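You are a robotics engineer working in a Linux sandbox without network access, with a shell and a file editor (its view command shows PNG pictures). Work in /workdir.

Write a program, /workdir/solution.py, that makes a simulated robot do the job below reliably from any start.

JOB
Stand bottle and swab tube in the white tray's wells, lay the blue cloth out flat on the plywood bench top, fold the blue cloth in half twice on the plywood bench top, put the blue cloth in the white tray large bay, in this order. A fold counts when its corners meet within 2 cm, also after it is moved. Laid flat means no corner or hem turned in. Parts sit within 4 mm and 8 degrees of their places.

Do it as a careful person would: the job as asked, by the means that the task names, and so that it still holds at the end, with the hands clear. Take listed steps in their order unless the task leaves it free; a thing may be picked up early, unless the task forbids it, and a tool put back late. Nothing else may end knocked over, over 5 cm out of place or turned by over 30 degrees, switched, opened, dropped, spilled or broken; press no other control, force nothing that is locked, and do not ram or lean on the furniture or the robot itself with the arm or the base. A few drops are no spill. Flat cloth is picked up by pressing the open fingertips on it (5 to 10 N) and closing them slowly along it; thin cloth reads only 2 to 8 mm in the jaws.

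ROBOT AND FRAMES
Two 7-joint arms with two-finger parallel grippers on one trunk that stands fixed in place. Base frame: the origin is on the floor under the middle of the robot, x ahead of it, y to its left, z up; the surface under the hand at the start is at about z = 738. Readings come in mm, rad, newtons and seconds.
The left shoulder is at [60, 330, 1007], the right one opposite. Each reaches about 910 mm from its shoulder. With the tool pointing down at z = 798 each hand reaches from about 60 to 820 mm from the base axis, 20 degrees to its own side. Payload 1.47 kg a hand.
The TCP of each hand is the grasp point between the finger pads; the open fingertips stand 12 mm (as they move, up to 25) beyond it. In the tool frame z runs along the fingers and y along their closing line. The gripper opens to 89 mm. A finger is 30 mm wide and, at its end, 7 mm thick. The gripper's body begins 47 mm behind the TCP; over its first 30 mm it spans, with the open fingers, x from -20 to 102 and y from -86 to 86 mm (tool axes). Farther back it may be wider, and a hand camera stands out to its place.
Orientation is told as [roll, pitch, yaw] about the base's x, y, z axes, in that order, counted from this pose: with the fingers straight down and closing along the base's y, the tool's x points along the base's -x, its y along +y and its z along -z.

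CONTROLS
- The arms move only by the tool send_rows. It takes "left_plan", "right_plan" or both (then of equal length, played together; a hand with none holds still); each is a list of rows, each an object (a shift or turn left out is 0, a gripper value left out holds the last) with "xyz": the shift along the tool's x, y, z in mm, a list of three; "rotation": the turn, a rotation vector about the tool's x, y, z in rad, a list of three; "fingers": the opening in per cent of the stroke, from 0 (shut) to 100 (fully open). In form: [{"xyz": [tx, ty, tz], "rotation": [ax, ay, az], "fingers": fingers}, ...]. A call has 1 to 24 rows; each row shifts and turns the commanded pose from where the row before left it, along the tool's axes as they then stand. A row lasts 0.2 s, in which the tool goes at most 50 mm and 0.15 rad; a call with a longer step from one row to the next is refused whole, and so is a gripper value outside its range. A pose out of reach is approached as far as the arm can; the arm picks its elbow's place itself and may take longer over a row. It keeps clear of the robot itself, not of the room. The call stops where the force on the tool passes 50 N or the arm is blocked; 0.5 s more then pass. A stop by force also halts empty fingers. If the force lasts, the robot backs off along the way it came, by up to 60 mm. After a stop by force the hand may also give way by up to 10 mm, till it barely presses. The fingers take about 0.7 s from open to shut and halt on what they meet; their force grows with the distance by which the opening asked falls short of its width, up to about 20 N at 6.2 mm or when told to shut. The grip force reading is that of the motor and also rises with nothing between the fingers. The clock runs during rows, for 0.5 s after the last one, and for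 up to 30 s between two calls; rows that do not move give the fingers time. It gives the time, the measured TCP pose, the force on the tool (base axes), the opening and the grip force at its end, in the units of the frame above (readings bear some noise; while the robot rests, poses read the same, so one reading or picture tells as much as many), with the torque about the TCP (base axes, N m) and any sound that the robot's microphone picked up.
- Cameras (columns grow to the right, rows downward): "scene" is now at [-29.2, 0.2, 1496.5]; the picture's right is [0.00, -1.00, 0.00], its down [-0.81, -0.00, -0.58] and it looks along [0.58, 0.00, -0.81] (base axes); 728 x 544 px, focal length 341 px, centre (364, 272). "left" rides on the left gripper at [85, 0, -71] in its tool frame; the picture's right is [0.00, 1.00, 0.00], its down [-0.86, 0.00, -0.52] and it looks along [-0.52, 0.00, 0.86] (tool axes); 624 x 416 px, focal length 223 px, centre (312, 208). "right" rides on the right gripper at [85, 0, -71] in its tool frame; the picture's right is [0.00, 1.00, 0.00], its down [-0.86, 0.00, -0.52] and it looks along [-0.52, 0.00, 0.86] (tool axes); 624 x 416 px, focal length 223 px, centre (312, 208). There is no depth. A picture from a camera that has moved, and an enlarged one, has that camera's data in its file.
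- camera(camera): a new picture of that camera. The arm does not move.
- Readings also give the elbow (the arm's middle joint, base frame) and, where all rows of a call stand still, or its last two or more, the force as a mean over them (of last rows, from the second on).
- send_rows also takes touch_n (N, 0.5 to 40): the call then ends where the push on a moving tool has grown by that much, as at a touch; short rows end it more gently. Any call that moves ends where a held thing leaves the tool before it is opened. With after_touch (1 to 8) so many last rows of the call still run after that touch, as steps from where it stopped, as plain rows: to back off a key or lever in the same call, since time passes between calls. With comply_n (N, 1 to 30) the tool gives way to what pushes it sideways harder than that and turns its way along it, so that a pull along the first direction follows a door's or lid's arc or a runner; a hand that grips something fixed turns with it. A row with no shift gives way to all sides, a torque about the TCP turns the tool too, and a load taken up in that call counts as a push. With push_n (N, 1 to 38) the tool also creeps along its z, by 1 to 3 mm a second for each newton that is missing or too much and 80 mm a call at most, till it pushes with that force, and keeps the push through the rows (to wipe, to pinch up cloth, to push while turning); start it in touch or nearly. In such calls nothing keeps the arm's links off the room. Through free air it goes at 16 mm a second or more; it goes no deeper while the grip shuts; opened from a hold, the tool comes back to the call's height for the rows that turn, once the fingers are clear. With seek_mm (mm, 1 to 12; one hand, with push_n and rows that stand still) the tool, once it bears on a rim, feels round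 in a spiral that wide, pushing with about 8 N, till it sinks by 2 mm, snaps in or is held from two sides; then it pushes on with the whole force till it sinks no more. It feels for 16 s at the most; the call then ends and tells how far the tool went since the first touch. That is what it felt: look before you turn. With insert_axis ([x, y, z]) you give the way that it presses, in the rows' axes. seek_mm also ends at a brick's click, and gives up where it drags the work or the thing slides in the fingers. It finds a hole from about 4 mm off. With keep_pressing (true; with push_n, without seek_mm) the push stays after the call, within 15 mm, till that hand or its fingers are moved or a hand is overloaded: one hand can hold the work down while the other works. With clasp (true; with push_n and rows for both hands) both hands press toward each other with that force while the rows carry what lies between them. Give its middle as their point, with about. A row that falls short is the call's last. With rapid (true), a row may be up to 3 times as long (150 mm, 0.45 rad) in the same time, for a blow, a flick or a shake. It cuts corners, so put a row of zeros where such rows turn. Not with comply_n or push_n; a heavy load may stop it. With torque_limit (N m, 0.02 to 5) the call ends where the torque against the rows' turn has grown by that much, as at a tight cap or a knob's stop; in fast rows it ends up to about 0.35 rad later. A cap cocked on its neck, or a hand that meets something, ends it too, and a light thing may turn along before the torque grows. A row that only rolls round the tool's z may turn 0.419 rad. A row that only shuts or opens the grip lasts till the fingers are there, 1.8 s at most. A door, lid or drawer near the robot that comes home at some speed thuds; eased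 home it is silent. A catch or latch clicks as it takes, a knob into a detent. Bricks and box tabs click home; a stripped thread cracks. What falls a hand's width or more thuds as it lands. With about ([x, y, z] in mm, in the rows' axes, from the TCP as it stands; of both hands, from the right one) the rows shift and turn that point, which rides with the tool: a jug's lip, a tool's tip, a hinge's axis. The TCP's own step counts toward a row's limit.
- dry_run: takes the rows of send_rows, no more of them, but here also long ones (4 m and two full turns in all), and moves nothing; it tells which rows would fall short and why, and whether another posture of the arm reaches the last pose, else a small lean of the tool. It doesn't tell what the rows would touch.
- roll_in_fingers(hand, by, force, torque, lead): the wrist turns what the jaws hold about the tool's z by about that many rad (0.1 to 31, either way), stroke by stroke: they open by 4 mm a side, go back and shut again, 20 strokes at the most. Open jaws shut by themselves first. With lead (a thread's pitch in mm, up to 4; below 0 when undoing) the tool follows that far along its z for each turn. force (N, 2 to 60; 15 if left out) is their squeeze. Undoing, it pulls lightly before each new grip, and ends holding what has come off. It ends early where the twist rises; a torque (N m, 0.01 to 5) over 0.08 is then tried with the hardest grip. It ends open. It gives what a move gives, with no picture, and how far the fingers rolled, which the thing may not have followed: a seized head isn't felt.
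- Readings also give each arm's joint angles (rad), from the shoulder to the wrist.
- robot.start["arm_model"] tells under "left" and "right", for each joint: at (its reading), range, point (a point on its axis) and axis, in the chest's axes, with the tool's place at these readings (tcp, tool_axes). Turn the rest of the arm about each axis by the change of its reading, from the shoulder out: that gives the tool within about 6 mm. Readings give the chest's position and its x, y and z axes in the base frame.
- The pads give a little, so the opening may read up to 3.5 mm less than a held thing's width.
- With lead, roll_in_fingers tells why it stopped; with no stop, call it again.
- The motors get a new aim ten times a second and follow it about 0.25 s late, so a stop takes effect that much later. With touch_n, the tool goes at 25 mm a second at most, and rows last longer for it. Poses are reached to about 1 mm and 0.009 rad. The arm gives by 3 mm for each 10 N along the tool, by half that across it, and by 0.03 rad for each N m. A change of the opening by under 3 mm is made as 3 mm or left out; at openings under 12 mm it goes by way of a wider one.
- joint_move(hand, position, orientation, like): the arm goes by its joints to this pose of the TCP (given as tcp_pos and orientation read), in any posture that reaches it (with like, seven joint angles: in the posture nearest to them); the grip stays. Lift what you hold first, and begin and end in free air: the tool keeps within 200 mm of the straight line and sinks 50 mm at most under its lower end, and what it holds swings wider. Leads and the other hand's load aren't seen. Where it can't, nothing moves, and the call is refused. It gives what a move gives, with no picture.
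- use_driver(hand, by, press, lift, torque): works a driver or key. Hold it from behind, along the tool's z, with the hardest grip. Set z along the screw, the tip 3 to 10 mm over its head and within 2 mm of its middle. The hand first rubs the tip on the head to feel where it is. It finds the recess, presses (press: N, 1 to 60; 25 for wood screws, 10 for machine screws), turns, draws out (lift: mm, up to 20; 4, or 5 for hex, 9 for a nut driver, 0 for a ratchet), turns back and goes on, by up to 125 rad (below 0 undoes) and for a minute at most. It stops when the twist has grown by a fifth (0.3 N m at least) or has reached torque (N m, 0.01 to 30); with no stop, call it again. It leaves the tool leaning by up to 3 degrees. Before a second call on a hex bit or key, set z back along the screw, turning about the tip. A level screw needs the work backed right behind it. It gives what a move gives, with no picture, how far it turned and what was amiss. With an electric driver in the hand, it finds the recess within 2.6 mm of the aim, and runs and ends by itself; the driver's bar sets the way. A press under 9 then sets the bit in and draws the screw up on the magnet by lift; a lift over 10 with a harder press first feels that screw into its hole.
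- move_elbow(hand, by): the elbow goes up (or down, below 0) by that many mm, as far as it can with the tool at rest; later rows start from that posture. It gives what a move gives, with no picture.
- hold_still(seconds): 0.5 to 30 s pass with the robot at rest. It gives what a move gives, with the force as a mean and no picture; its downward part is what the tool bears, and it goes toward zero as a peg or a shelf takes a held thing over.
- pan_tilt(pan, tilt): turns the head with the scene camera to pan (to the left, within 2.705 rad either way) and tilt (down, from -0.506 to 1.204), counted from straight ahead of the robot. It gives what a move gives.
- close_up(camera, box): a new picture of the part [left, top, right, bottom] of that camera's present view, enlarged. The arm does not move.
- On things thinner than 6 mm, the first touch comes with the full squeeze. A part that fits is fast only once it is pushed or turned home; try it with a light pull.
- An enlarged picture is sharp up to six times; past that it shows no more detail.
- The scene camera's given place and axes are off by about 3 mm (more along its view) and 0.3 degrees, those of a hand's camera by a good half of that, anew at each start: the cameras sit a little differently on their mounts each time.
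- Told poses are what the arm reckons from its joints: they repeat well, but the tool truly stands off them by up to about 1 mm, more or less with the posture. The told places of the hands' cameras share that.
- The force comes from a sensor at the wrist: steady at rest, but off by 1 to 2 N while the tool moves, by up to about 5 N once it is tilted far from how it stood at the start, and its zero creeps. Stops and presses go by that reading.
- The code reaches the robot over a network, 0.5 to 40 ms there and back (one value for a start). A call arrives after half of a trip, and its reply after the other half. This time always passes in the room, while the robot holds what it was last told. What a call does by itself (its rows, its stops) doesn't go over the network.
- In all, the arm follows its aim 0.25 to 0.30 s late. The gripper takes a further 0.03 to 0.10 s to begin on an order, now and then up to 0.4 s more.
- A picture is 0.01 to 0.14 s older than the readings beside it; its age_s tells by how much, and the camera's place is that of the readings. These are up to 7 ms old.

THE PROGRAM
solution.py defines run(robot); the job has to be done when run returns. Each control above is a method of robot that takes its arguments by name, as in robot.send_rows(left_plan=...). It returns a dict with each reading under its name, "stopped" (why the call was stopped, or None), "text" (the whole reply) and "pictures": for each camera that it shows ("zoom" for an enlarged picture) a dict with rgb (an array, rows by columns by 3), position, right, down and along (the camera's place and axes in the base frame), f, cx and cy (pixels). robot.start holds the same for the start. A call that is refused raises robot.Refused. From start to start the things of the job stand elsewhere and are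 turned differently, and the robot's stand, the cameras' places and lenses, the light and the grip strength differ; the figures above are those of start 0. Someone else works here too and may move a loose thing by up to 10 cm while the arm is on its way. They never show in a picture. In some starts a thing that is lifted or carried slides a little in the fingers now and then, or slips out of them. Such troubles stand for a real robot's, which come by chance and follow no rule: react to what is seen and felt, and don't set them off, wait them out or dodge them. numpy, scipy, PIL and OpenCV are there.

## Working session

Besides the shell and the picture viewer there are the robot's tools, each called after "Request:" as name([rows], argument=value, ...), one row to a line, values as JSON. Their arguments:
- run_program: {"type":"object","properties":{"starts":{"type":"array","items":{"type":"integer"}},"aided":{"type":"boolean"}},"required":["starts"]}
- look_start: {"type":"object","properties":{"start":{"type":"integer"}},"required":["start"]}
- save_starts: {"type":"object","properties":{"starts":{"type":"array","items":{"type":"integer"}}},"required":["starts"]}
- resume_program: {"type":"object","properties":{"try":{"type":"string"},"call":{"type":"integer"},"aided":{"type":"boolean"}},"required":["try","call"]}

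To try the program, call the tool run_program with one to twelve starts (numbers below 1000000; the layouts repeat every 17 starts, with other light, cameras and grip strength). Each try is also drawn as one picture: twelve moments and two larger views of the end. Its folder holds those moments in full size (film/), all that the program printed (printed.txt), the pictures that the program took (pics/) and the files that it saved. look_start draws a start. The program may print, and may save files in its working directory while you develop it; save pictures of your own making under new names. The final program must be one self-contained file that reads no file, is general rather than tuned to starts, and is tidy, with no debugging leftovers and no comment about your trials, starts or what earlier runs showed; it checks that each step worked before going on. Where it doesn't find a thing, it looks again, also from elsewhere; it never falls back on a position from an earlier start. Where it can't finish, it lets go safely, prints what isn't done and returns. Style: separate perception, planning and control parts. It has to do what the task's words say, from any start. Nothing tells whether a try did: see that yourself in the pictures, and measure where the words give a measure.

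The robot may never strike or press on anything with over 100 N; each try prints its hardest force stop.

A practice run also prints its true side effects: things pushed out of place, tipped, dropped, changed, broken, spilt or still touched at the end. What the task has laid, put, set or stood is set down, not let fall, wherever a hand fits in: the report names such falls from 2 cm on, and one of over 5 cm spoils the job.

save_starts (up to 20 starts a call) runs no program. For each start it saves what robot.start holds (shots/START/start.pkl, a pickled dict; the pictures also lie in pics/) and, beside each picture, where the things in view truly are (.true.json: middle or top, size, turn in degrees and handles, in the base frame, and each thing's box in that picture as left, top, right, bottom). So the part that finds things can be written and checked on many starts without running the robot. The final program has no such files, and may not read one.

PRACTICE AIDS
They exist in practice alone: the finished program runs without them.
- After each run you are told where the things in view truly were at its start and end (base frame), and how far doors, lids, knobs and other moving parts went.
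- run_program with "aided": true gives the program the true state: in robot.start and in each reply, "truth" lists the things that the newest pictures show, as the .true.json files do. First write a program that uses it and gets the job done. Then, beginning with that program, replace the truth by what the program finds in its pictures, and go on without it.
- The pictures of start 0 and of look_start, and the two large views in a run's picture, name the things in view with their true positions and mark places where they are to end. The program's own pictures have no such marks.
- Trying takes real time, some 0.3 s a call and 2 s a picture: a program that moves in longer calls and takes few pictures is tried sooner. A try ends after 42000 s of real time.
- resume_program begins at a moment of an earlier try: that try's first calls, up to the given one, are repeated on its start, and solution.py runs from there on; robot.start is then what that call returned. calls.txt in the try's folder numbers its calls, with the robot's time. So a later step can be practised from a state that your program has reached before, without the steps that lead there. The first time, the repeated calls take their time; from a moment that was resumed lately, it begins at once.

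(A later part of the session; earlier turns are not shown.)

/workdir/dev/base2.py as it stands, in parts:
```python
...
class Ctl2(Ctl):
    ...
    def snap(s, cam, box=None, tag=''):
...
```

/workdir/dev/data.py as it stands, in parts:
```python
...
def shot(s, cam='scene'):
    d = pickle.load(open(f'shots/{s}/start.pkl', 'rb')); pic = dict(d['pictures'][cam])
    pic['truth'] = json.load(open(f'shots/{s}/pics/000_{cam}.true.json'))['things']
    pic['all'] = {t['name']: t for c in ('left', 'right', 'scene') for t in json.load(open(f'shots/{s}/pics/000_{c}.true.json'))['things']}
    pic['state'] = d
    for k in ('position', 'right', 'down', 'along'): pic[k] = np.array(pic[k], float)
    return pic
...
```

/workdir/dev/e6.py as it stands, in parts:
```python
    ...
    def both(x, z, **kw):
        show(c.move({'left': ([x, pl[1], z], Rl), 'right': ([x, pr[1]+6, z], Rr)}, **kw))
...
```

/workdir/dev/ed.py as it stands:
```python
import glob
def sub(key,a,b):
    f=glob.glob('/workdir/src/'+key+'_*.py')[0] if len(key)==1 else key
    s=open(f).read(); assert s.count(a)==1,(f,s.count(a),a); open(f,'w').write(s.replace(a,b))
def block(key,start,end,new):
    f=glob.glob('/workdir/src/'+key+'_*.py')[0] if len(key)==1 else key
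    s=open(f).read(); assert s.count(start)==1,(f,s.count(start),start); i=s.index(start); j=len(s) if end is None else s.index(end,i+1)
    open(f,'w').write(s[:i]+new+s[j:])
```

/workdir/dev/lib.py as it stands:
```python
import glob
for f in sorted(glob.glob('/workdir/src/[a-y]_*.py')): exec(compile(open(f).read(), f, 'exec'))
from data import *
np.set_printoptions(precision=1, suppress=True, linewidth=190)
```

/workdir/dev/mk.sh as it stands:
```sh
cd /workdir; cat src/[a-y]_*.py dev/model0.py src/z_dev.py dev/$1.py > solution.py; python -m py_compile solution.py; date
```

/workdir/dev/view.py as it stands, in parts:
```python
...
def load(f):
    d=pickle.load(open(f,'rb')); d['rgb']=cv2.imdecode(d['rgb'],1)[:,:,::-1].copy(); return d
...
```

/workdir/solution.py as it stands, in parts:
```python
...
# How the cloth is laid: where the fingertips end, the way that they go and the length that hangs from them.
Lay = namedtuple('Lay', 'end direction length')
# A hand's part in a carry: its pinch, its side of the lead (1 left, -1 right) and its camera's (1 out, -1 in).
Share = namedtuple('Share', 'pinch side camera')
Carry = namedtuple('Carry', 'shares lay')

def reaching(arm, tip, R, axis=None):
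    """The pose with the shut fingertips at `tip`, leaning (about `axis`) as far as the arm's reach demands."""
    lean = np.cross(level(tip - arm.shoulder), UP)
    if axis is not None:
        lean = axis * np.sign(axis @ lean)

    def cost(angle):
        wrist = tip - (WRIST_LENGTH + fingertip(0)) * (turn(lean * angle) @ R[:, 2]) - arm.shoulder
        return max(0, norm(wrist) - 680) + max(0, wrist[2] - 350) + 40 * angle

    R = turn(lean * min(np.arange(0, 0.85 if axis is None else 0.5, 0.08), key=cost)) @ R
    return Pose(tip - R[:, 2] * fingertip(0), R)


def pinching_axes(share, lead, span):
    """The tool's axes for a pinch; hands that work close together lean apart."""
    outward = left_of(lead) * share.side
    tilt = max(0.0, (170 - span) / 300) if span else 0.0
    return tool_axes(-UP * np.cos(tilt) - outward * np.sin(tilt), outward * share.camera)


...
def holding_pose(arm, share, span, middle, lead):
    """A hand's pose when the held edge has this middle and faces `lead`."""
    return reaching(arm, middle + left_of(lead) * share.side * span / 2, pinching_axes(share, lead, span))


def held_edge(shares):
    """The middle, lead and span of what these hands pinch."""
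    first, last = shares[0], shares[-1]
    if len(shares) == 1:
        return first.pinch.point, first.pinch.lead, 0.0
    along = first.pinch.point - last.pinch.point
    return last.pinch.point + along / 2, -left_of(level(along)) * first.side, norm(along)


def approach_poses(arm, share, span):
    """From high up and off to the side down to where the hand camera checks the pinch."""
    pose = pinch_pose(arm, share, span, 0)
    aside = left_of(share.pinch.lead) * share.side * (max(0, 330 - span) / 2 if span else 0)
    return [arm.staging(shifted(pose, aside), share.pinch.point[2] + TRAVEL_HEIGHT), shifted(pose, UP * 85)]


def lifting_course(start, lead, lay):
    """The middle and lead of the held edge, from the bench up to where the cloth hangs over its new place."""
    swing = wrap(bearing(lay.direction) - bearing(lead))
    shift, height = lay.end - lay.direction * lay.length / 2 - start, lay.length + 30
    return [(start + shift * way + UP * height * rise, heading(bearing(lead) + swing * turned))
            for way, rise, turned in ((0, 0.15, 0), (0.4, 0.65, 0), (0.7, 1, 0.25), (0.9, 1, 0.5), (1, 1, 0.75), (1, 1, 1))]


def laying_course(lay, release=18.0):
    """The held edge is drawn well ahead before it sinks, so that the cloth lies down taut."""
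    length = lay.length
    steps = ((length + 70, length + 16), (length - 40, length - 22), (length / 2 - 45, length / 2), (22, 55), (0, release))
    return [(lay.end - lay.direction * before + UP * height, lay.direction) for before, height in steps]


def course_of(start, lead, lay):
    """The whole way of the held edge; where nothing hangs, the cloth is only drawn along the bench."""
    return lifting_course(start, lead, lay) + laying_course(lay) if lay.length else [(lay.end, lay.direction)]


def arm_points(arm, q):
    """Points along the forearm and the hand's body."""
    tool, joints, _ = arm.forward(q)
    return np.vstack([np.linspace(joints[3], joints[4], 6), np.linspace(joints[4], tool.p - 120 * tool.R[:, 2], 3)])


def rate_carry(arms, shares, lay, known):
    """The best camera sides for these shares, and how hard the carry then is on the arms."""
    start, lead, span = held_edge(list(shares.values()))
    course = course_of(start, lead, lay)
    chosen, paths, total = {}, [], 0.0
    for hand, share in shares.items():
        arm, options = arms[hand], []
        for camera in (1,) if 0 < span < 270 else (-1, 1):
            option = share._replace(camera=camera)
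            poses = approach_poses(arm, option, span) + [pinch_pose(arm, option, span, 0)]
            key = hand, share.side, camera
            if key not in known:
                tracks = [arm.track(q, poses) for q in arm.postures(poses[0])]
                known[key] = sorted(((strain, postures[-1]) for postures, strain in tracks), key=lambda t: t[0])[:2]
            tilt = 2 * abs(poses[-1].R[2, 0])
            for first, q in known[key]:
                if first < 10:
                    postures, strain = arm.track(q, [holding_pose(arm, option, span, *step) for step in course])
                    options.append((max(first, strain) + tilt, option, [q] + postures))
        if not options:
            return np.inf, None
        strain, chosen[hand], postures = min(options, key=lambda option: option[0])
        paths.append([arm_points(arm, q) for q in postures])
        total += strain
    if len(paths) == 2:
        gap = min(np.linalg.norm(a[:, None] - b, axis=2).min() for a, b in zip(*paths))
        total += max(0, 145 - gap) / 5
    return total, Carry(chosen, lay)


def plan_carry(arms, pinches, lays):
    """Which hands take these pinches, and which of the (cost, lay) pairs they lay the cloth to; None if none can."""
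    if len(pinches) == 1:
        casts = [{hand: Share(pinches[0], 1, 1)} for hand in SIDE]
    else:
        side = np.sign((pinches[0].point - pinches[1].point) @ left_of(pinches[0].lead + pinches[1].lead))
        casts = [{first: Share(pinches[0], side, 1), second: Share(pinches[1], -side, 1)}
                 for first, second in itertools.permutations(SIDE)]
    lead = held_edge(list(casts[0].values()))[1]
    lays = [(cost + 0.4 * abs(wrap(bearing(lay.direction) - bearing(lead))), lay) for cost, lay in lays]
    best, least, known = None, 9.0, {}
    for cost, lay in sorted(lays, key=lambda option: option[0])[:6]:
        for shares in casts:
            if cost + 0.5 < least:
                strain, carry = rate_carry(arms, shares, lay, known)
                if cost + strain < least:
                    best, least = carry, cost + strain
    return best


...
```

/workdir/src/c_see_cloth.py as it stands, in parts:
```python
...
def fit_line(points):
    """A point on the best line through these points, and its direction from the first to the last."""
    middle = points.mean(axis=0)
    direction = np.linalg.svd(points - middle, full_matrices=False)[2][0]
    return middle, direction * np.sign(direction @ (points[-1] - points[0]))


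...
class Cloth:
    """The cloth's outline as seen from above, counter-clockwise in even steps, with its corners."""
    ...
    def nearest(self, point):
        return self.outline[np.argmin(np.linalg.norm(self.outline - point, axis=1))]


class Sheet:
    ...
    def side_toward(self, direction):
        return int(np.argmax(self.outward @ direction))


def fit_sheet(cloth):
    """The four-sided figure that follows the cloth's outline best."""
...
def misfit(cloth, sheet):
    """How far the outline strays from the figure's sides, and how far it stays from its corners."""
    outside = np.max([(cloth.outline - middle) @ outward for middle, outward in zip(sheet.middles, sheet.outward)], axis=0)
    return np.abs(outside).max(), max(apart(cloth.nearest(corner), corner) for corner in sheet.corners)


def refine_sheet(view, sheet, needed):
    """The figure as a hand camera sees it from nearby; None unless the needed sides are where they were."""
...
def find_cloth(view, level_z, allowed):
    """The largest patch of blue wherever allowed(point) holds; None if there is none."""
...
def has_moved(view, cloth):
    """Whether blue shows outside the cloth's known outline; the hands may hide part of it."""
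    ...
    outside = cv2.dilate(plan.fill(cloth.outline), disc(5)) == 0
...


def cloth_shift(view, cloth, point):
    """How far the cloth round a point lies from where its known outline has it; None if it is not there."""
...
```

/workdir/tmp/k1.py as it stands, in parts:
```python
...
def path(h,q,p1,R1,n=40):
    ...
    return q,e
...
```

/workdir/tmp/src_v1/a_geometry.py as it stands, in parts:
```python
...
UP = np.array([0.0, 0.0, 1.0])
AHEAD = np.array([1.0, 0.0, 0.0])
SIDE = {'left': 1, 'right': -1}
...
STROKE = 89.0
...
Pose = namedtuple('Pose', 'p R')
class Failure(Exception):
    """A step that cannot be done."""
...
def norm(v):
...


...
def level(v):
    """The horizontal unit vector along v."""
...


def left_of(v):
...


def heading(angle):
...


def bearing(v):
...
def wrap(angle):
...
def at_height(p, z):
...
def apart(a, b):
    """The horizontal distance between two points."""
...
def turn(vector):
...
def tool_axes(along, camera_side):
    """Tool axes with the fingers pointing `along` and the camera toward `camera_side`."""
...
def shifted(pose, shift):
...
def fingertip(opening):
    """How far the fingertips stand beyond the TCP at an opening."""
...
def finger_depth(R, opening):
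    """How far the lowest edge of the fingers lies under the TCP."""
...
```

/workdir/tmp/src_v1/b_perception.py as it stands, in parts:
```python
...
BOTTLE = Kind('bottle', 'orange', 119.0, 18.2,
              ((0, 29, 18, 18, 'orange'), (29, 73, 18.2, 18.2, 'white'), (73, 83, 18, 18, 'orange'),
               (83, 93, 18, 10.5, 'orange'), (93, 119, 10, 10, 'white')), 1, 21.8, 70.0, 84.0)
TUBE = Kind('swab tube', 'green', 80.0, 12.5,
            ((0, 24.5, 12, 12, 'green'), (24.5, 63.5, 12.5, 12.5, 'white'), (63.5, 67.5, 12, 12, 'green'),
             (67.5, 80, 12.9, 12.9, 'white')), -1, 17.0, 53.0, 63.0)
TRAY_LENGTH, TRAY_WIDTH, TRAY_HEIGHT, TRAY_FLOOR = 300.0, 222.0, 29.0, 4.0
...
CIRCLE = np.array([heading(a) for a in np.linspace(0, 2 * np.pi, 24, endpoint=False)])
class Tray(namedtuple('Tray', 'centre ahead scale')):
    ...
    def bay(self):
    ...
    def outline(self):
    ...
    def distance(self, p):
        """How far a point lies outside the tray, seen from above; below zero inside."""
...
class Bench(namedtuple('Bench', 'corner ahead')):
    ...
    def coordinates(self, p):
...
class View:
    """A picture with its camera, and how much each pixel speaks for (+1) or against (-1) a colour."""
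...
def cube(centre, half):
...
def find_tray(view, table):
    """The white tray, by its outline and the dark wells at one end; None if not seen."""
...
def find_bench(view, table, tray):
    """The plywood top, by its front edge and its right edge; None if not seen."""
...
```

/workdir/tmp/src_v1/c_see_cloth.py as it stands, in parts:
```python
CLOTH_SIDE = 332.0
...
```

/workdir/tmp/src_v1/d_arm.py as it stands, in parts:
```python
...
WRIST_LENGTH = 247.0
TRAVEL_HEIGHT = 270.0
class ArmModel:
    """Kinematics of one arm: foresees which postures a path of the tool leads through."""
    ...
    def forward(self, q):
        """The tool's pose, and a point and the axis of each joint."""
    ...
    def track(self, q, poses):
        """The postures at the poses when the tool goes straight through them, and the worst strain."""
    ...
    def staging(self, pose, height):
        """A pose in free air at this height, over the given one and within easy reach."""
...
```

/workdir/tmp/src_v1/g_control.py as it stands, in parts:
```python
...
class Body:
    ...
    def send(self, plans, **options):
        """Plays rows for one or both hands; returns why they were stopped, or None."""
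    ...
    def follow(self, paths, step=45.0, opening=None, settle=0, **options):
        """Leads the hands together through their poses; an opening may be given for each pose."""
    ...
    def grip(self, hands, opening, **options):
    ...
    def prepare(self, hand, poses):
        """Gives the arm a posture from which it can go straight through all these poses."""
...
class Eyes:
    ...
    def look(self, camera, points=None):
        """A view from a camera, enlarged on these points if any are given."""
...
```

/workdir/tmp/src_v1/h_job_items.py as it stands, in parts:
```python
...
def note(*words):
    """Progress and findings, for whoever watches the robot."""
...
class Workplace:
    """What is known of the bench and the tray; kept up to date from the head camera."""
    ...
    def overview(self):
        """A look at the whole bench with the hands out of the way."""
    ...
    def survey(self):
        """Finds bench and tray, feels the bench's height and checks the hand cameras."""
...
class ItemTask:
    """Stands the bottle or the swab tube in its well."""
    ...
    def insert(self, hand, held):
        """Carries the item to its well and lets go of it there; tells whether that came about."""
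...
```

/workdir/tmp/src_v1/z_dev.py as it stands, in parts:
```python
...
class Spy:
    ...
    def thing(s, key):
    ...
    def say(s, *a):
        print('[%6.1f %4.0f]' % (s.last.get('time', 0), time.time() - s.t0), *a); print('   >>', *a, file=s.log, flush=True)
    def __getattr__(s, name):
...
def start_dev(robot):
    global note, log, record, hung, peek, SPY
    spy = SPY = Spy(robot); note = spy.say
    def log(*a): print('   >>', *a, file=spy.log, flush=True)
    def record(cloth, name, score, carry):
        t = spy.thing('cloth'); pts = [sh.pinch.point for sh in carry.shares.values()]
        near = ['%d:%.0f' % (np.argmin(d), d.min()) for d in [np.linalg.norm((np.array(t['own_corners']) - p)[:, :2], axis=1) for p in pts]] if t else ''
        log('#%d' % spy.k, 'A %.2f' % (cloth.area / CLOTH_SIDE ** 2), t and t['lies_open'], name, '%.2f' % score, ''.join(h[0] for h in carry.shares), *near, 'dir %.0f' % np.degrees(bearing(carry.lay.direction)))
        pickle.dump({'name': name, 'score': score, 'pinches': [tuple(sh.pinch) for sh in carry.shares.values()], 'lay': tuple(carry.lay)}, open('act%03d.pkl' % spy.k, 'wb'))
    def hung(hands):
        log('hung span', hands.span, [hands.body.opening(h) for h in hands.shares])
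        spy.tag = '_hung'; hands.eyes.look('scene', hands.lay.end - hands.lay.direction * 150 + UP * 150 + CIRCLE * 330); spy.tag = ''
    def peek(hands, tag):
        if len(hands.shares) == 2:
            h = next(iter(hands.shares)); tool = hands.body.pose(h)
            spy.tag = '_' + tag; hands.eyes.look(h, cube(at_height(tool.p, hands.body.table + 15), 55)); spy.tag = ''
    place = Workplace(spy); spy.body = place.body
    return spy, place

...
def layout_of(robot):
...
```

View /workdir/tmp/a.png

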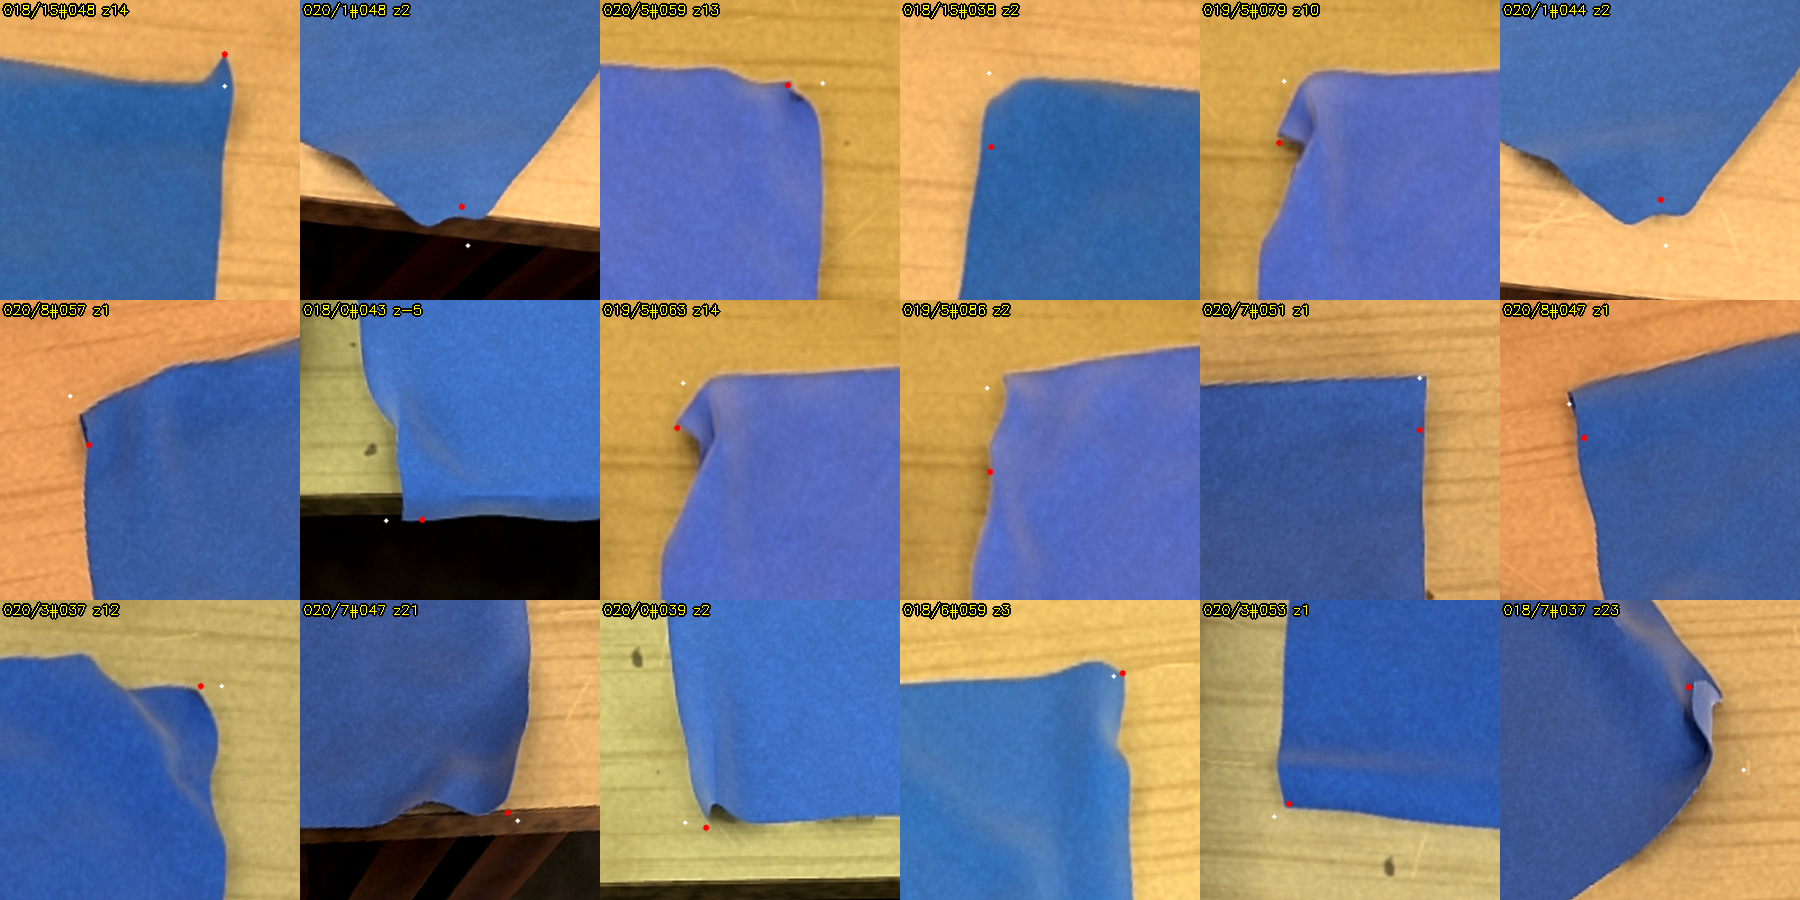

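```bash
cd /workdir && cat > src/f_plan_cloth.py <<'E'


# Where to pinch the cloth, which way is to lead there when it is laid down again, and how wide
# the fingers open. They close along the lead; shut ones only press on the cloth.
Pinch = namedtuple('Pinch', 'point lead opening')
# How the cloth is laid: where the fingertips end, the way that they go and the length that hangs from them.
Lay = namedtuple('Lay', 'end direction length')
# A hand's part in a carry: its pinch, its side of the lead (1 left, -1 right) and its camera's (1 out, -1 in).
Share = namedtuple('Share', 'pinch side camera')
Carry = namedtuple('Carry', 'shares lay')

DRAW_LENGTH = 70.0
EDGE_MARGIN, TRAY_MARGIN = 25.0, 65.0


def reaching(arm, tip, R, axis=None):
    """The pose with the shut fingertips at `tip`, leaning (about `axis`) as far as the arm's reach demands."""
    lean = np.cross(level(tip - arm.shoulder), UP)
    if axis is not None:
        lean = axis * np.sign(axis @ lean)

    def cost(angle):
        wrist = tip - (WRIST_LENGTH + fingertip(0)) * (turn(lean * angle) @ R[:, 2]) - arm.shoulder
        return max(0, norm(wrist) - 680) + max(0, wrist[2] - 350) + 40 * angle

    R = turn(lean * min(np.arange(0, 0.85 if axis is None else 0.5, 0.08), key=cost)) @ R
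    return Pose(tip - R[:, 2] * fingertip(0), R)


def pinching_axes(share, lead, span):
    """The tool's axes for a pinch; hands that work close together lean apart."""
    outward = left_of(lead) * share.side
    tilt = max(0.0, (170 - span) / 300) if span else 0.0
    return tool_axes(-UP * np.cos(tilt) - outward * np.sin(tilt), outward * share.camera)


def pinch_pose(arm, share, span):
    """The fingers on the cloth."""
    point, lead, opening = share.pinch
    R = pinching_axes(share, lead, span)
    R = reaching(arm, point, R, R[:, 1] if opening else None).R
    return Pose(at_height(point - R[:, 2] * fingertip(opening), point[2] + finger_depth(R, opening)), R)


def holding_pose(arm, share, span, middle, lead):
    """A hand's pose when the held edge has this middle and faces `lead`."""
    return reaching(arm, middle + left_of(lead) * share.side * span / 2, pinching_axes(share, lead, span))


def held_edge(shares):
    """The middle, lead and span of what these hands pinch."""
    first, last = shares[0], shares[-1]
    if len(shares) == 1:
        return first.pinch.point, first.pinch.lead, 0.0
    along = first.pinch.point - last.pinch.point
    return last.pinch.point + along / 2, -left_of(level(along)) * first.side, norm(along)


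def approach_poses(arm, share, span):
    """From high up and off to the side down to where the hand camera checks the pinch."""
    pose = pinch_pose(arm, share, span)
    aside = left_of(share.pinch.lead) * share.side * (max(0, 330 - span) / 2 if span else 0)
    return [arm.staging(shifted(pose, aside), share.pinch.point[2] + TRAVEL_HEIGHT), shifted(pose, UP * 85)]


def laying_course(lay):
    """The held edge is drawn well ahead before it sinks, so that the cloth lies down taut."""
    length = lay.length
    steps = ((1.22 * length, length + 18), (0.86 * length, 0.92 * length), (0.37 * length, 0.5 * length),
             (22, 10 + 0.16 * length), (0, 15))
    return [(lay.end - lay.direction * before + UP * height, lay.direction) for before, height in steps]


def lifting_course(start, lead, lay):
    """The middle and lead of the held edge, from the bench up to where the cloth hangs over its new place."""
    swing = wrap(bearing(lay.direction) - bearing(lead))
    shift, height = lay.end - lay.direction * min(1.22 * lay.length, 170) - start, lay.length + 38
    return [(start + shift * way + UP * height * rise, heading(bearing(lead) + swing * turned))
            for way, rise, turned in ((0, 0.15, 0), (0.4, 0.65, 0), (0.7, 1, 0.25), (0.9, 1, 0.5), (1, 1, 0.75), (1, 1, 1))]


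def course_of(start, lead, lay):
    """The whole way of the held edge; where nothing hangs, the cloth is only drawn along the bench."""
    return lifting_course(start, lead, lay) + laying_course(lay) if lay.length else [(lay.end, lead)]


def arm_points(arm, q):
    """Points along the forearm and the hand's body."""
    tool, joints, _ = arm.forward(q)
    return np.vstack([np.linspace(joints[3], joints[4], 6), np.linspace(joints[4], tool.p - 120 * tool.R[:, 2], 3)])


def rate_carry(arms, shares, lay, known):
    """The best camera sides for these shares, and how hard the carry then is on the arms."""
    start, lead, span = held_edge(list(shares.values()))
    course = course_of(start, lead, lay)
    chosen, paths, total = {}, [], 0.0
    for hand, share in shares.items():
        arm, options = arms[hand], []
        for camera in (1,) if 0 < span < 270 else (-1, 1):
            option = share._replace(camera=camera)
            poses = approach_poses(arm, option, span) + [pinch_pose(arm, option, span)]
            key = hand, share.side, camera
            if key not in known:
                tracks = [arm.track(q, poses) for q in arm.postures(poses[0])]
                known[key] = sorted(((strain, postures[-1]) for postures, strain in tracks), key=lambda t: t[0])[:2]
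            tilt = 2 * abs(poses[-1].R[2, 0])
            for first, q in known[key]:
                if first < 10:
                    postures, strain = arm.track(q, [holding_pose(arm, option, span, *step) for step in course])
                    options.append((max(first, strain) + tilt, option, [q] + postures))
        if not options:
            return np.inf, None
        strain, chosen[hand], postures = min(options, key=lambda option: option[0])
        paths.append([arm_points(arm, q) for q in postures])
        total += strain
    if len(paths) == 2:
        gap = min(np.linalg.norm(a[:, None] - b, axis=2).min() for a, b in zip(*paths))
        total += max(0, 145 - gap) / 5
    return total, Carry(chosen, lay)


def plan_carry(arms, pinches, lays):
    """Which hands take these pinches, and which of the (cost, lay) pairs they lay the cloth to; None if none can."""
    if len(pinches) == 1:
        casts = [{hand: Share(pinches[0], 1, 1)} for hand in SIDE]
    else:
        side = np.sign((pinches[0].point - pinches[1].point) @ left_of(pinches[0].lead + pinches[1].lead))
        casts = [{first: Share(pinches[0], side, 1), second: Share(pinches[1], -side, 1)}
                 for first, second in itertools.permutations(SIDE)]
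    lead = held_edge(list(casts[0].values()))[1]
    lays = [(cost + 0.4 * abs(wrap(bearing(lay.direction) - bearing(lead))), lay) for cost, lay in lays]
    best, least, known = None, 9.0, {}
    for cost, lay in sorted(lays, key=lambda option: option[0]):
        for shares in casts:
            if cost + 0.5 < least:
                strain, carry = rate_carry(arms, shares, lay, known)
                if cost + strain < least:
                    best, least = carry, cost + strain
    return best


class Room:
    """The free plywood to the right of the tray."""

    def __init__(self, arms, bench, tray):
        self.bench, self.tray = bench, tray
        self.width = bench.coordinates(tray.outline())[1].min() - TRAY_MARGIN
        self.handy = at_height((arms['left'].shoulder + arms['right'].shoulder) / 2 + AHEAD * 400, bench.corner[2])

    def way_in(self, points):
        """The shortest shift that brings these points on to the free plywood."""
        ahead, left = self.bench.coordinates(points)
        sideways = min(max(0, EDGE_MARGIN - left.min()), self.width - left.max())
        return self.bench.place(max(0, EDGE_MARGIN - ahead.min()), sideways) - self.bench.corner

    def lay(self, direction, length, width, spare=0.0):
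        """A lay as handy as the room allows, with `spare` room behind the cloth."""
        end = self.handy + direction * (length + spare) / 2
        covered = [end + direction * along + left_of(direction) * side * width / 2
                   for along in (25, -length - spare - 10) for side in (1, -1)]
        return Lay(end + self.way_in(covered), direction, length)

    def spreading_lays(self, pinches):
        """Lays for a cloth that hangs from these pinches, each with a cost for being awkward."""
        ahead, left = self.bench.ahead, left_of(self.bench.ahead)
        if len(pinches) == 1:
            return [(0, self.lay(way * left, 400, 240)) for way in (1, -1)]
        return [(cost, self.lay(direction, CLOTH_SIDE - 38, CLOTH_SIDE, DRAW_LENGTH))
                for cost, direction in ((0, ahead), (0, -ahead), (2, left), (2, -left))]

    def is_clear(self, pinch):
        """Whether the fingers stay off the tray."""
        return all(self.tray.distance(pinch.point + way * pinch.lead * (pinch.opening / 2 + 8)) > 24 for way in (1, -1))


def trust(cloth, corner, laid):
    """How likely a corner of the outline is one of the cloth's own; the trailing ones have hung free."""
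    trailing = laid is not None and corner.point @ laid < (cloth.outline @ laid).min() + 20
    return float(1 / (1 + np.exp(4.5 - corner.boldness - 1.6 * cloth.area / CLOTH_SIDE ** 2 - 1.2 * trailing)))


def corner_pinch(corner, lead, opening):
    """A pinch just inside a corner."""
    depth = (opening / 2 - 1) / np.sin(np.clip(corner.angle, 1.2, 1.8) / 2)
    return Pinch(corner.point + level(corner.edges[0] + corner.edges[1]) * depth, lead, opening)


def edge_lead(corner, edge, lead):
    """The outward direction of one of a corner's edges, kept near to the common lead of both hands."""
    outward = left_of(corner.edges[edge]) * (-1, 1)[edge]
    return heading(bearing(lead) + np.clip(wrap(bearing(outward) - bearing(lead)), -0.6, 0.6))


def spreading_options(cloth, laid, opening):
    """Ways to take hold of a cloth that is not yet flat, each with its promise."""
    options = []
    for a, b in itertools.permutations(cloth.corners, 2):
        along, span = level(b.point - a.point), apart(a.point, b.point)
        lead = -left_of(along)
        if 170 < span < 1.06 * CLOTH_SIDE and (cloth.middle - a.point) @ lead < 0:
            neighbours = 1 / (1 + (((cloth.outline - a.point) @ lead).max() / 80) ** 4)
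            facing = 0.7 + 0.3 * min(a.edges[0] @ along, -b.edges[1] @ along)
            whole = 0.5 if a.runs[0] > span - 20 and span < 0.9 * CLOTH_SIDE else 0.5 + 0.5 * span / CLOTH_SIDE
            options.append((trust(cloth, a, laid) * trust(cloth, b, laid) * neighbours * facing * whole,
                            [corner_pinch(corner, edge_lead(corner, edge, lead), opening) for edge, corner in enumerate((a, b))]))
    for corner in cloth.corners:
        for way, run in zip((1, -1), corner.runs):
            middle, along = fit_line(cloth.stretch(corner.index, way * (run - 34), way * (run - 6)))
            lead = -left_of(along) * way
            if 165 < run < 1.06 * CLOTH_SIDE:
                options.append((trust(cloth, corner, laid) * 0.3 * run / CLOTH_SIDE,
                                [corner_pinch(corner, lead, opening), Pinch(middle - lead * opening / 2, lead, opening)]))
        options.append((0.1 * trust(cloth, corner, laid),
                        [corner_pinch(corner, -level(corner.edges[0] + corner.edges[1]), opening + 10)]))
    return options


def drawing_pinches(cloth, sheet, side):
    """Where shut fingertips press on one side of the cloth to draw it along."""
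    outward, along = sheet.outward[side], sheet.lines[side][1]
    return [Pinch(cloth.nearest(sheet.middles[side] + along * way * 0.36 * sheet.lengths[side]) - outward * 16, outward, 0)
            for way in (1, -1)]


def midline_pinch(sheet, side, inset, lead, opening):
    """A pinch on the line that halves the sheet, this far from the middle of one side."""
    across = level(sheet.middles[side - 2] - sheet.middles[side])
    return Pinch(sheet.middles[side] + across * inset, left_of(across) * np.sign(left_of(across) @ lead), opening)
E
cat > src/i_job_cloth.py <<'E'


P = {}


class ClothHands:
    """Pinches the cloth off the bench, lets it hang and lays it down again, with one hand or both."""

    def __init__(self, place, carry):
        self.body, self.eyes = place.body, place.eyes
        self.shares, self.lay = carry
        self.start, self.lead, self.span = held_edge(list(self.shares.values()))

    def paths(self, course):
        return {hand: [holding_pose(self.body.arms[hand], share, self.span, *step) for step in course]
                for hand, share in self.shares.items()}

    def holds(self):
        return all(self.body.opening(hand) > 0.6 for hand in self.shares)

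    def approach(self):
        body = self.body
        onward = self.paths(course_of(self.start, self.lead, self.lay))
        paths = {hand: approach_poses(body.arms[hand], share, self.span) for hand, share in self.shares.items()}
        for hand, share in self.shares.items():
            body.prepare(hand, paths[hand] + [pinch_pose(body.arms[hand], share, self.span)] + onward[hand])
        return body.follow(paths, opening=max(share.pinch.opening for share in self.shares.values()), settle=1) is None

    def aim(self, points):
        """Moves the pinches to these points."""
        self.shares = {hand: share._replace(pinch=share.pinch._replace(point=points[hand]))
                       for hand, share in self.shares.items()}
        self.start, self.lead, self.span = held_edge(list(self.shares.values()))

    def aim_at_cloth(self, cloth):
        """Corrects the pinches by the hand cameras; tells whether the cloth still lies there."""
        shifts = {hand: cloth_shift(self.eyes.look(hand, share.pinch.point + CIRCLE * 90), cloth, share.pinch.point)
                  for hand, share in self.shares.items()}
        log('shift', shifts)
        if any(shift is None for shift in shifts.values()) and has_moved(self.eyes.look('scene'), cloth):
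            note('The cloth has moved.')
            return False
        self.aim({hand: share.pinch.point + (0 if shifts[hand] is None else shifts[hand]) for hand, share in self.shares.items()})
        return True

    def aim_at_sheet(self, sheet):
        """Corrects the pinches by the sheet's sides as the hand cameras see them; tells whether they do."""
        points = {}
        for hand, share in self.shares.items():
            point, front = share.pinch.point, sheet.side_toward(share.pinch.lead)
            seen = refine_sheet(self.eyes.look(hand), sheet, (front, (front + 2) % 4))
            if seen is None:
                note('The cloth has moved.')
                return False
            depths = np.sum((sheet.middles - point) * sheet.outward, axis=1)
            weights = np.roll(depths, 2) / (depths + np.roll(depths, 2))
            points[hand] = point + weights * np.sum((seen.middles - sheet.middles) * sheet.outward, axis=1) @ sheet.outward
            log('sheet shift', points[hand] - point, seen.lengths)
        self.aim(points)
        return True

    def press(self, force):
        body = self.body
        poses = {hand: pinch_pose(body.arms[hand], share, self.span) for hand, share in self.shares.items()}
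        body.follow({hand: [shifted(pose, UP * 30)] for hand, pose in poses.items()}, step=30)
        body.follow({hand: [pose] for hand, pose in poses.items()}, step=5, touch_n=force)

    def pinch(self, force):
        """Presses the open fingertips on the cloth and closes them along it; tells whether all hands hold it."""
        body = self.body
        self.press(force)
        body.send({hand: [{}, {}, {'fingers': 1200 / STROKE}] for hand in self.shares}, push_n=force)
        body.send({hand: [{'xyz': [0, 0, -0.25 * force]}, {'xyz': [0, 0, -0.01]}, {'fingers': 0}] for hand in self.shares})
        log('pinched', [body.opening(h) for h in self.shares])
        if self.holds():
            return True
        note('missed')
        body.grip(self.shares, 30)
        return False

    def carry(self, course, step):
        """Goes through a course to its end, also if the cloth slips or an arm falls short on the way."""
        paths = self.paths(course)
        for _ in range(6):
            self.body.follow(paths, step=step)
            points = np.mean([[pose.p for pose in poses] for poses in paths.values()], axis=0)
            gaps = np.linalg.norm(points - np.mean([self.body.pose(hand).p for hand in paths], axis=0), axis=1)
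            if gaps[-1] < 8:
                return
            paths = {hand: poses[min(int(np.argmin(gaps)) + 1, len(poses) - 1):] for hand, poses in paths.items()}

    def lift(self):
        self.carry(lifting_course(self.start, self.lead, self.lay), 35)

    def lift_straight(self):
        course = lifting_course(self.start, self.lead, self.lay)
        self.carry([(at_height(self.start, course[-1][0][2]), self.lead)], 20)
        self.carry(course[2:], 20)

    def stretch(self):
        """Draws the hands apart until the held edge is taut."""
        if len(self.shares) == 2 and self.holds():
            self.span = 1.12 * CLOTH_SIDE
            self.body.follow(self.paths(lifting_course(self.start, self.lead, self.lay)[-1:]), step=4, touch_n=2.2)
            tips = [pose.p + pose.R[:, 2] * fingertip(0) for pose in map(self.body.pose, self.shares)]
            self.span = apart(*tips) - 5
            log('span', self.span)

    def lay_down(self, opening=60):
        """Lays the cloth down and opens the fingers while they move on, so that the pinched fold falls forward."""
        course = laying_course(self.lay)
        self.carry(course[:1], 30)
        self.carry(course[1:], 25)
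        end, ahead = course[-1]
        away = [(end + ahead * opening * along + UP * up, ahead) for along, up in ((0.17, 0), (0.33, 0), (0.47, 0), (0.5, 42), (0.5, 90))]
        self.body.follow(self.paths(away), opening=[opening * share for share in (0.45, 0.85, 1, 1, 1)], step=26)

    def draw(self):
        """Presses the shut fingertips on the cloth and draws it along the bench."""
        body, shift, force = self.body, at_height(self.lay.end - self.start, 0), 4
        self.press(force)
        body.send({hand: [{}, {}] for hand in self.shares}, push_n=force)
        body.follow({hand: [shifted(body.pose(hand), shift)] for hand in self.shares}, step=10, push_n=force)
        body.follow({hand: [shifted(body.pose(hand), UP * 60)] for hand in self.shares}, step=20)


class ClothTask:
    """Lays the cloth out flat, folds it twice and puts it into the tray's large bay."""

    def __init__(self, place):
        self.place, self.body, self.eyes = place, place.body, place.eyes
        self.chance = np.random.default_rng(0)
        self.room = None

    def locate(self):
        place = self.place
        for _ in range(3):
            cloth = find_cloth(place.overview(), self.body.table + 2, place.on_bench)
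            self.room = Room(self.body.arms, place.bench, place.tray)
            if cloth is not None:
                cloth = find_cloth(self.eyes.look('scene', cloth.middle + CIRCLE * 300), self.body.table + 2, place.on_bench) or cloth
                state(cloth)
                return cloth
        raise Failure('the cloth is not in sight')

    def hands_for(self, pinches, lays):
        carry = plan_carry(self.body.arms, pinches, lays) if all(map(self.room.is_clear, pinches)) else None
        if carry is None:
            log('cannot', [p.point for p in pinches])
        return carry and ClothHands(self.place, carry)

    def shake_out(self, cloth, laid, setbacks):
        """Hangs the cloth from the best hold within reach and lays it down drawn out; the lay, if that came about."""
        options = spreading_options(cloth, laid, P['opening'] + 8 * (setbacks % 2))
        for score, pinches in sorted(options, key=lambda option: -option[0] * self.chance.lognormal(0, 0.3 * min(setbacks, 4))):
            hands = self.hands_for(pinches, self.room.spreading_lays(pinches))
            if hands:
                break
        else:
            raise Failure('the cloth lies out of reach')
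        record(cloth, 'hang', score, hands)
        if not (hands.approach() and hands.aim_at_cloth(cloth) and hands.pinch(7)):
            return None
        hands.lift()
        hands.stretch()
        hands.lay_down()
        return hands.lay.direction

    def draw(self, cloth, sheet, shift):
        """Draws the cloth along the bench by the side that faces this way."""
        pinches = drawing_pinches(cloth, sheet, sheet.side_toward(shift))
        end = (pinches[0].point + pinches[1].point) / 2 + shift
        hands = self.hands_for(pinches, [(0, Lay(end, pinches[0].lead, 0))])
        if hands:
            record(cloth, 'draw', 1, hands)
        if hands and hands.approach() and hands.aim_at_cloth(cloth):
            hands.draw()

    def spread(self):
        """Lays the cloth out flat on the free plywood."""
        laid, drawn, best, setbacks = None, True, 0.0, 0
        for count in range(P['moves']):
            cloth = self.locate()
            sheet, share = fit_sheet(cloth), cloth.area / CLOTH_SIDE ** 2
            stray, corner = misfit(cloth, sheet)
            if share > 0.8 and not drawn:
                back = sheet.outward[sheet.side_toward(-laid)] * DRAW_LENGTH
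                self.draw(cloth, sheet, back + self.room.way_in(sheet.corners + back))
                drawn = True
            elif share > 0.93 and np.ptp(sheet.lengths) < 16 and stray < 10 and corner < 11.5:
                return sheet
            else:
                setbacks, best = (0, share) if share > best + 0.04 else (setbacks + 1, best)
                laid = self.shake_out(cloth, laid, setbacks)
                drawn = laid is None
        raise Failure('the cloth could not be laid flat')

    def fold_across(self, sheet):
        """The first fold: both hands pinch up the line that halves the cloth."""
        ahead, opening = self.place.bench.ahead, P['open1']
        side = sheet.side_toward(left_of(ahead))
        length = CLOTH_SIDE / 2 - opening / 2
        pinches = [midline_pinch(sheet, s, 22, -ahead, opening) for s in (side, (side + 2) % 4)]
        hands = self.hands_for(pinches, [(0, self.room.lay(-ahead, length, CLOTH_SIDE))])
        record(None, 'fold1', 1, hands)
        if hands.approach() and hands.aim_at_sheet(sheet) and hands.pinch(7):
            aimed(hands)
            hands.lift_straight()
            hung(hands)
            hands.lay_down()

    def fold_again(self, sheet):
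        left, opening = left_of(self.place.tray.ahead), P['open2']
        side = int(np.argmax(sheet.lengths))
        width = apart(sheet.middles[side], sheet.middles[side - 2])
        pinches = [midline_pinch(sheet, side, width / 2, left, opening)]
        hands = self.hands_for(pinches, [(0, self.room.lay(left, CLOTH_SIDE / 2 - opening / 2, CLOTH_SIDE / 2 + 60))])
        record(None, 'fold2', 1, hands)
        if hands.approach() and hands.aim_at_sheet(sheet) and hands.pinch(P['force2']):
            aimed(hands)
            hands.lift_straight()
            hung(hands)
            hands.lay_down()

    def stow(self, sheet):
        tray, opening = self.place.tray, P['open3']
        left = left_of(tray.ahead)
        side = sheet.side_toward(left)
        pinch = Pinch(sheet.middles[side] - sheet.outward[side] * P['inset3'], sheet.outward[side], opening)
        lay = Lay(tray.bay() + left * 48 + UP * TRAY_FLOOR, left, CLOTH_SIDE / 2 - 30)
        hands = ClothHands(self.place, Carry({'left': Share(pinch, 1, 1)}, lay))
        record(None, 'stow', 1, hands)
        if hands.approach() and hands.aim_at_sheet(sheet) and hands.pinch(P['force3']):
            hands.lift_straight()
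            hung(hands)
            hands.lay_down(40)
E
python - <<'E'
import sys; sys.path.insert(0,'/workdir/dev')
from ed import *
block('z','    def record(cloth','    place = Workplace(spy)','''    def own(): return np.array(spy.thing('cloth')['own_corners'])
    def record(cloth, name, score, hands):
        pts = [sh.pinch.point for sh in hands.shares.values()]; t = spy.thing('cloth')
        near = ['%d:%.0f' % (np.argmin(d), d.min()) for d in [np.linalg.norm((own() - p)[:, :2], axis=1) for p in pts]] if t and cloth else ''
        log('#%d' % spy.k, t and t['lies_open'], name, '%.2f' % score, ''.join(h[0] for h in hands.shares), *near, 'dir %.0f' % np.degrees(bearing(hands.lay.direction)))
        print({'hang': 'sp'[len(pts) - 1], 'draw': 'D'}.get(name, name), end=' ')
        pickle.dump({'name': name if name != 'hang' else ('single', 'pair')[len(pts) - 1], 'score': score, 'pinches': [tuple(sh.pinch)[:2] for sh in hands.shares.values()], 'lay': tuple(hands.lay)}, open('act%03d.pkl' % spy.k, 'wb'))
    def state(cloth):
        t = spy.thing('cloth'); sh = fit_sheet(cloth)
        log('state A %.2f' % (cloth.area / CLOTH_SIDE ** 2), sh.lengths, np.array(misfit(cloth, sh)), t and t['own_corners'])
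        print('%.0f' % (100 * (t['lies_open'] if t else cloth.area / CLOTH_SIDE ** 2)), end=' ')
    def aimed(hands):
        if spy.thing('cloth'): print('aim', *['%.0f' % ((sh.pinch.point - own().mean(axis=0)) @ hands.lead) for sh in hands.shares.values()], 'o', *[hands.body.opening(h) for h in hands.shares], end=' ')
    def gaps(n, lead):
        o = own(); pairs = sorted(itertools.combinations(range(4), 2), key=lambda p: norm(o[p[0]] - o[p[1]]))
        if n == 1:
            d = [(o[i] - o[j]) * np.sign(o[i][2] - o[j][2] + 0.1) for i, j in pairs[:2]]
            print('G1', *['(%.0f %.0f %.0f)' % (v @ lead, v @ left_of(lead), v[2]) for v in d], end=' ')
        else:
            i, j = pairs[-1]; q = o[np.argsort(o[:, 2])]; q = q - q[0]
            print('G%d %.0f' % (n, norm(o[i] - o[j])), *['(%.0f %.0f %.0f)' % (v @ lead, v @ left_of(lead), v[2]) for v in q[1:]], end=' ')
    def hung(hands):
        h = next(iter(hands.shares)); mid = np.mean([hands.body.pose(h).p for h in hands.shares], axis=0)
        spy.tag = '_hung'; hands.eyes.look('scene', cube(mid - UP * 100, 130)); hands.eyes.look(h); spy.tag = ''
''')
sub('z','global note, log, record, hung, peek, SPY','global note, log, record, hung, state, aimed, gaps, SPY')
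sub('z',"print('[%6.1f %4.0f]' % (s.last.get('time', 0), time.time() - s.t0), *a);","print('[%.0f]' % s.last.get('time', 0), *a, end=' ');")
E
cat > dev/x5.py <<'E'
def run(robot):
    spy, place = start_dev(robot)
    try:
        n = layout_of(robot)
        P.update(opening=(40, 46)[n % 2], moves=11, open1=(40, 48, 56)[n % 3], open2=(50, 62)[n // 2 % 2], force2=(7, 10)[n // 4 % 2], force3=8)
        P['open3'], P['inset3'] = [(60, 14), (60, 30), (48, 10)][n % 3]
        place.survey()
        ok = [ItemTask(place, kind).run() for kind in (BOTTLE, TUBE)]
        if not all(ok): print('items', ok)
        task = ClothTask(place)
        task.fold_across(task.spread()); sheet = fit_sheet(task.locate()); gaps(1, -place.bench.ahead)
        task.fold_again(sheet); sheet = fit_sheet(task.locate()); gaps(2, left_of(place.bench.ahead))
        task.stow(sheet); task.locate(); gaps(3, left_of(place.bench.ahead))
    except Failure as e: print(e)
    except Exception:
        print(traceback.format_exc()[-700:])
E
sh dev/mk.sh x5; cat > tmp/t11.py <<'E'
import sys,os,time; sys.path.insert(0,'dev')
from lib import *
S=pickle.load(open('tmp/set.pkl','rb')); good=[]
for s in S:
    if s['open']>0.8 or s['prev'] is None: continue
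    c=Cloth(s['outline']); sc,ps=max(spreading_options(c,s['prev']['lay'][1],40),key=lambda o:o[0])
    def ok(pts):
        if len(pts)<2: return 's'
        d=np.array([np.linalg.norm((s['seen']-p)[:,:2],axis=1) for p in pts]); i,j=d.argmin(1)
        return 'A' if d.min(1).max()<48 and (i-j)%2 else 'x'
    good.append((ok([p.point for p in ps]), ok([p[0] for p in s['act']['pinches']]) if s['act'] else '-'))
import collections; print(collections.Counter(g[0] for g in good if g[1]!='-'),collections.Counter(g[1] for g in good))
for n in (0,1,4,6,8):
    pic=shot(n); st=pic['state']; v=View(pic); z=thing(pic,'bench')['top'][2]
    arms={h:ArmModel(h,st['arm_model'][h],np.array(st['chest position'])) for h in SIDE}
    f=sorted(glob.glob(f'runs/020_start{n}/snap00*_scene.pkl')); vs=[View(snap(x)) for x in f]
    tray=find_tray(vs[0],z); bench=find_bench(vs[1],z,tray); room=Room(arms,bench,tray); c=find_cloth(vs[0],z+2,lambda p:True)
    t=time.time()
    for sc,ps in sorted(spreading_options(c,None,40),key=lambda o:-o[0])[:2]:
        cr=plan_carry(arms,ps,room.spreading_lays(ps)); print(n,round(sc,2),[p.point-c.middle for p in ps],cr and (list(cr.shares),cr.lay), round(time.time()-t,1))
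E
python tmp/t11.py
```

```text
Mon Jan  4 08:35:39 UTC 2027
Counter({'A': 108, 'x': 36, 's': 3}) Counter({'A': 67, 'x': 47, 's': 33, '-': 9})
0 0.12 [array([-65.1, -63.1,   0. ]), array([ 88.9, -35.9,   0. ])] None 0.3
0 0.07 [array([ 88.9, -35.9,   0. ]), array([-35.9,  88.1,   0. ])] (['right', 'left'], Lay(end=array([467. , 103.9, 738. ]), direction=array([-0.,  1.,  0.]), length=294.0)) 0.6
1 0.17 [array([-76.2, -51.1,   0. ]), array([ 85. , -56.5,   0. ])] None 0.3
1 0.1 [array([-76.2, -51.1,   0. ]), array([ 90.7, -29.1,   0. ])] None 0.5
4 0.08 [array([-74.3, -52.2,   0. ]), array([ 76.2, -57.1,   0. ])] (['left', 'right'], Lay(end=array([ 451.6, -182.9,  733. ]), direction=array([-0.2, -1. , -0. ]), length=294.0)) 0.5
4 0.04 [array([-20.1,  86.8,   0. ]), array([-74.3, -52.2,   0. ])] (['left', 'right'], Lay(end=array([340.6,  18.8, 733. ]), direction=array([-1. ,  0.2, -0. ]), length=294.0)) 0.6
6 0.14 [array([-68.1, -71.2,   0. ]), array([ 94.6, -25.3,   0. ])] None 0.2
6 0.05 [array([ 94.6, -25.3,   0. ]), array([-42. ,  83.4,   0. ])] None 0.6
8 0.18 [array([-59.1, -70.7,   0. ]), array([ 99.8, -33.2,   0. ])] None 0.2
8 0.08 [array([ 99.8, -33.2,   0. ]), array([-42.1,  76.1,   0. ])] (['right', 'left'], Lay(end=array([443.9, 100.8, 738. ]), direction=array([-0.2,  1. ,  0. ]), length=294.0)) 0.6
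```

```bash
cd /workdir && python - <<'E'
import sys; sys.path.insert(0,'/workdir/dev')
from ed import *
sub('f','(1.22 * length, length + 18)','(1.22 * length, 0.85 * length + 62)')
sub('f','- start, lay.length + 38','- start, 0.92 * lay.length + 55')
sub('f','''    return options


def drawing_pinches''','''    return [option for option in options if len(option[1]) == 1 or cloth.area > 0.3 * CLOTH_SIDE ** 2]


def drawing_pinches''')
E
sh dev/mk.sh x5
```

```text
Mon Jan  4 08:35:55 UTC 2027
```

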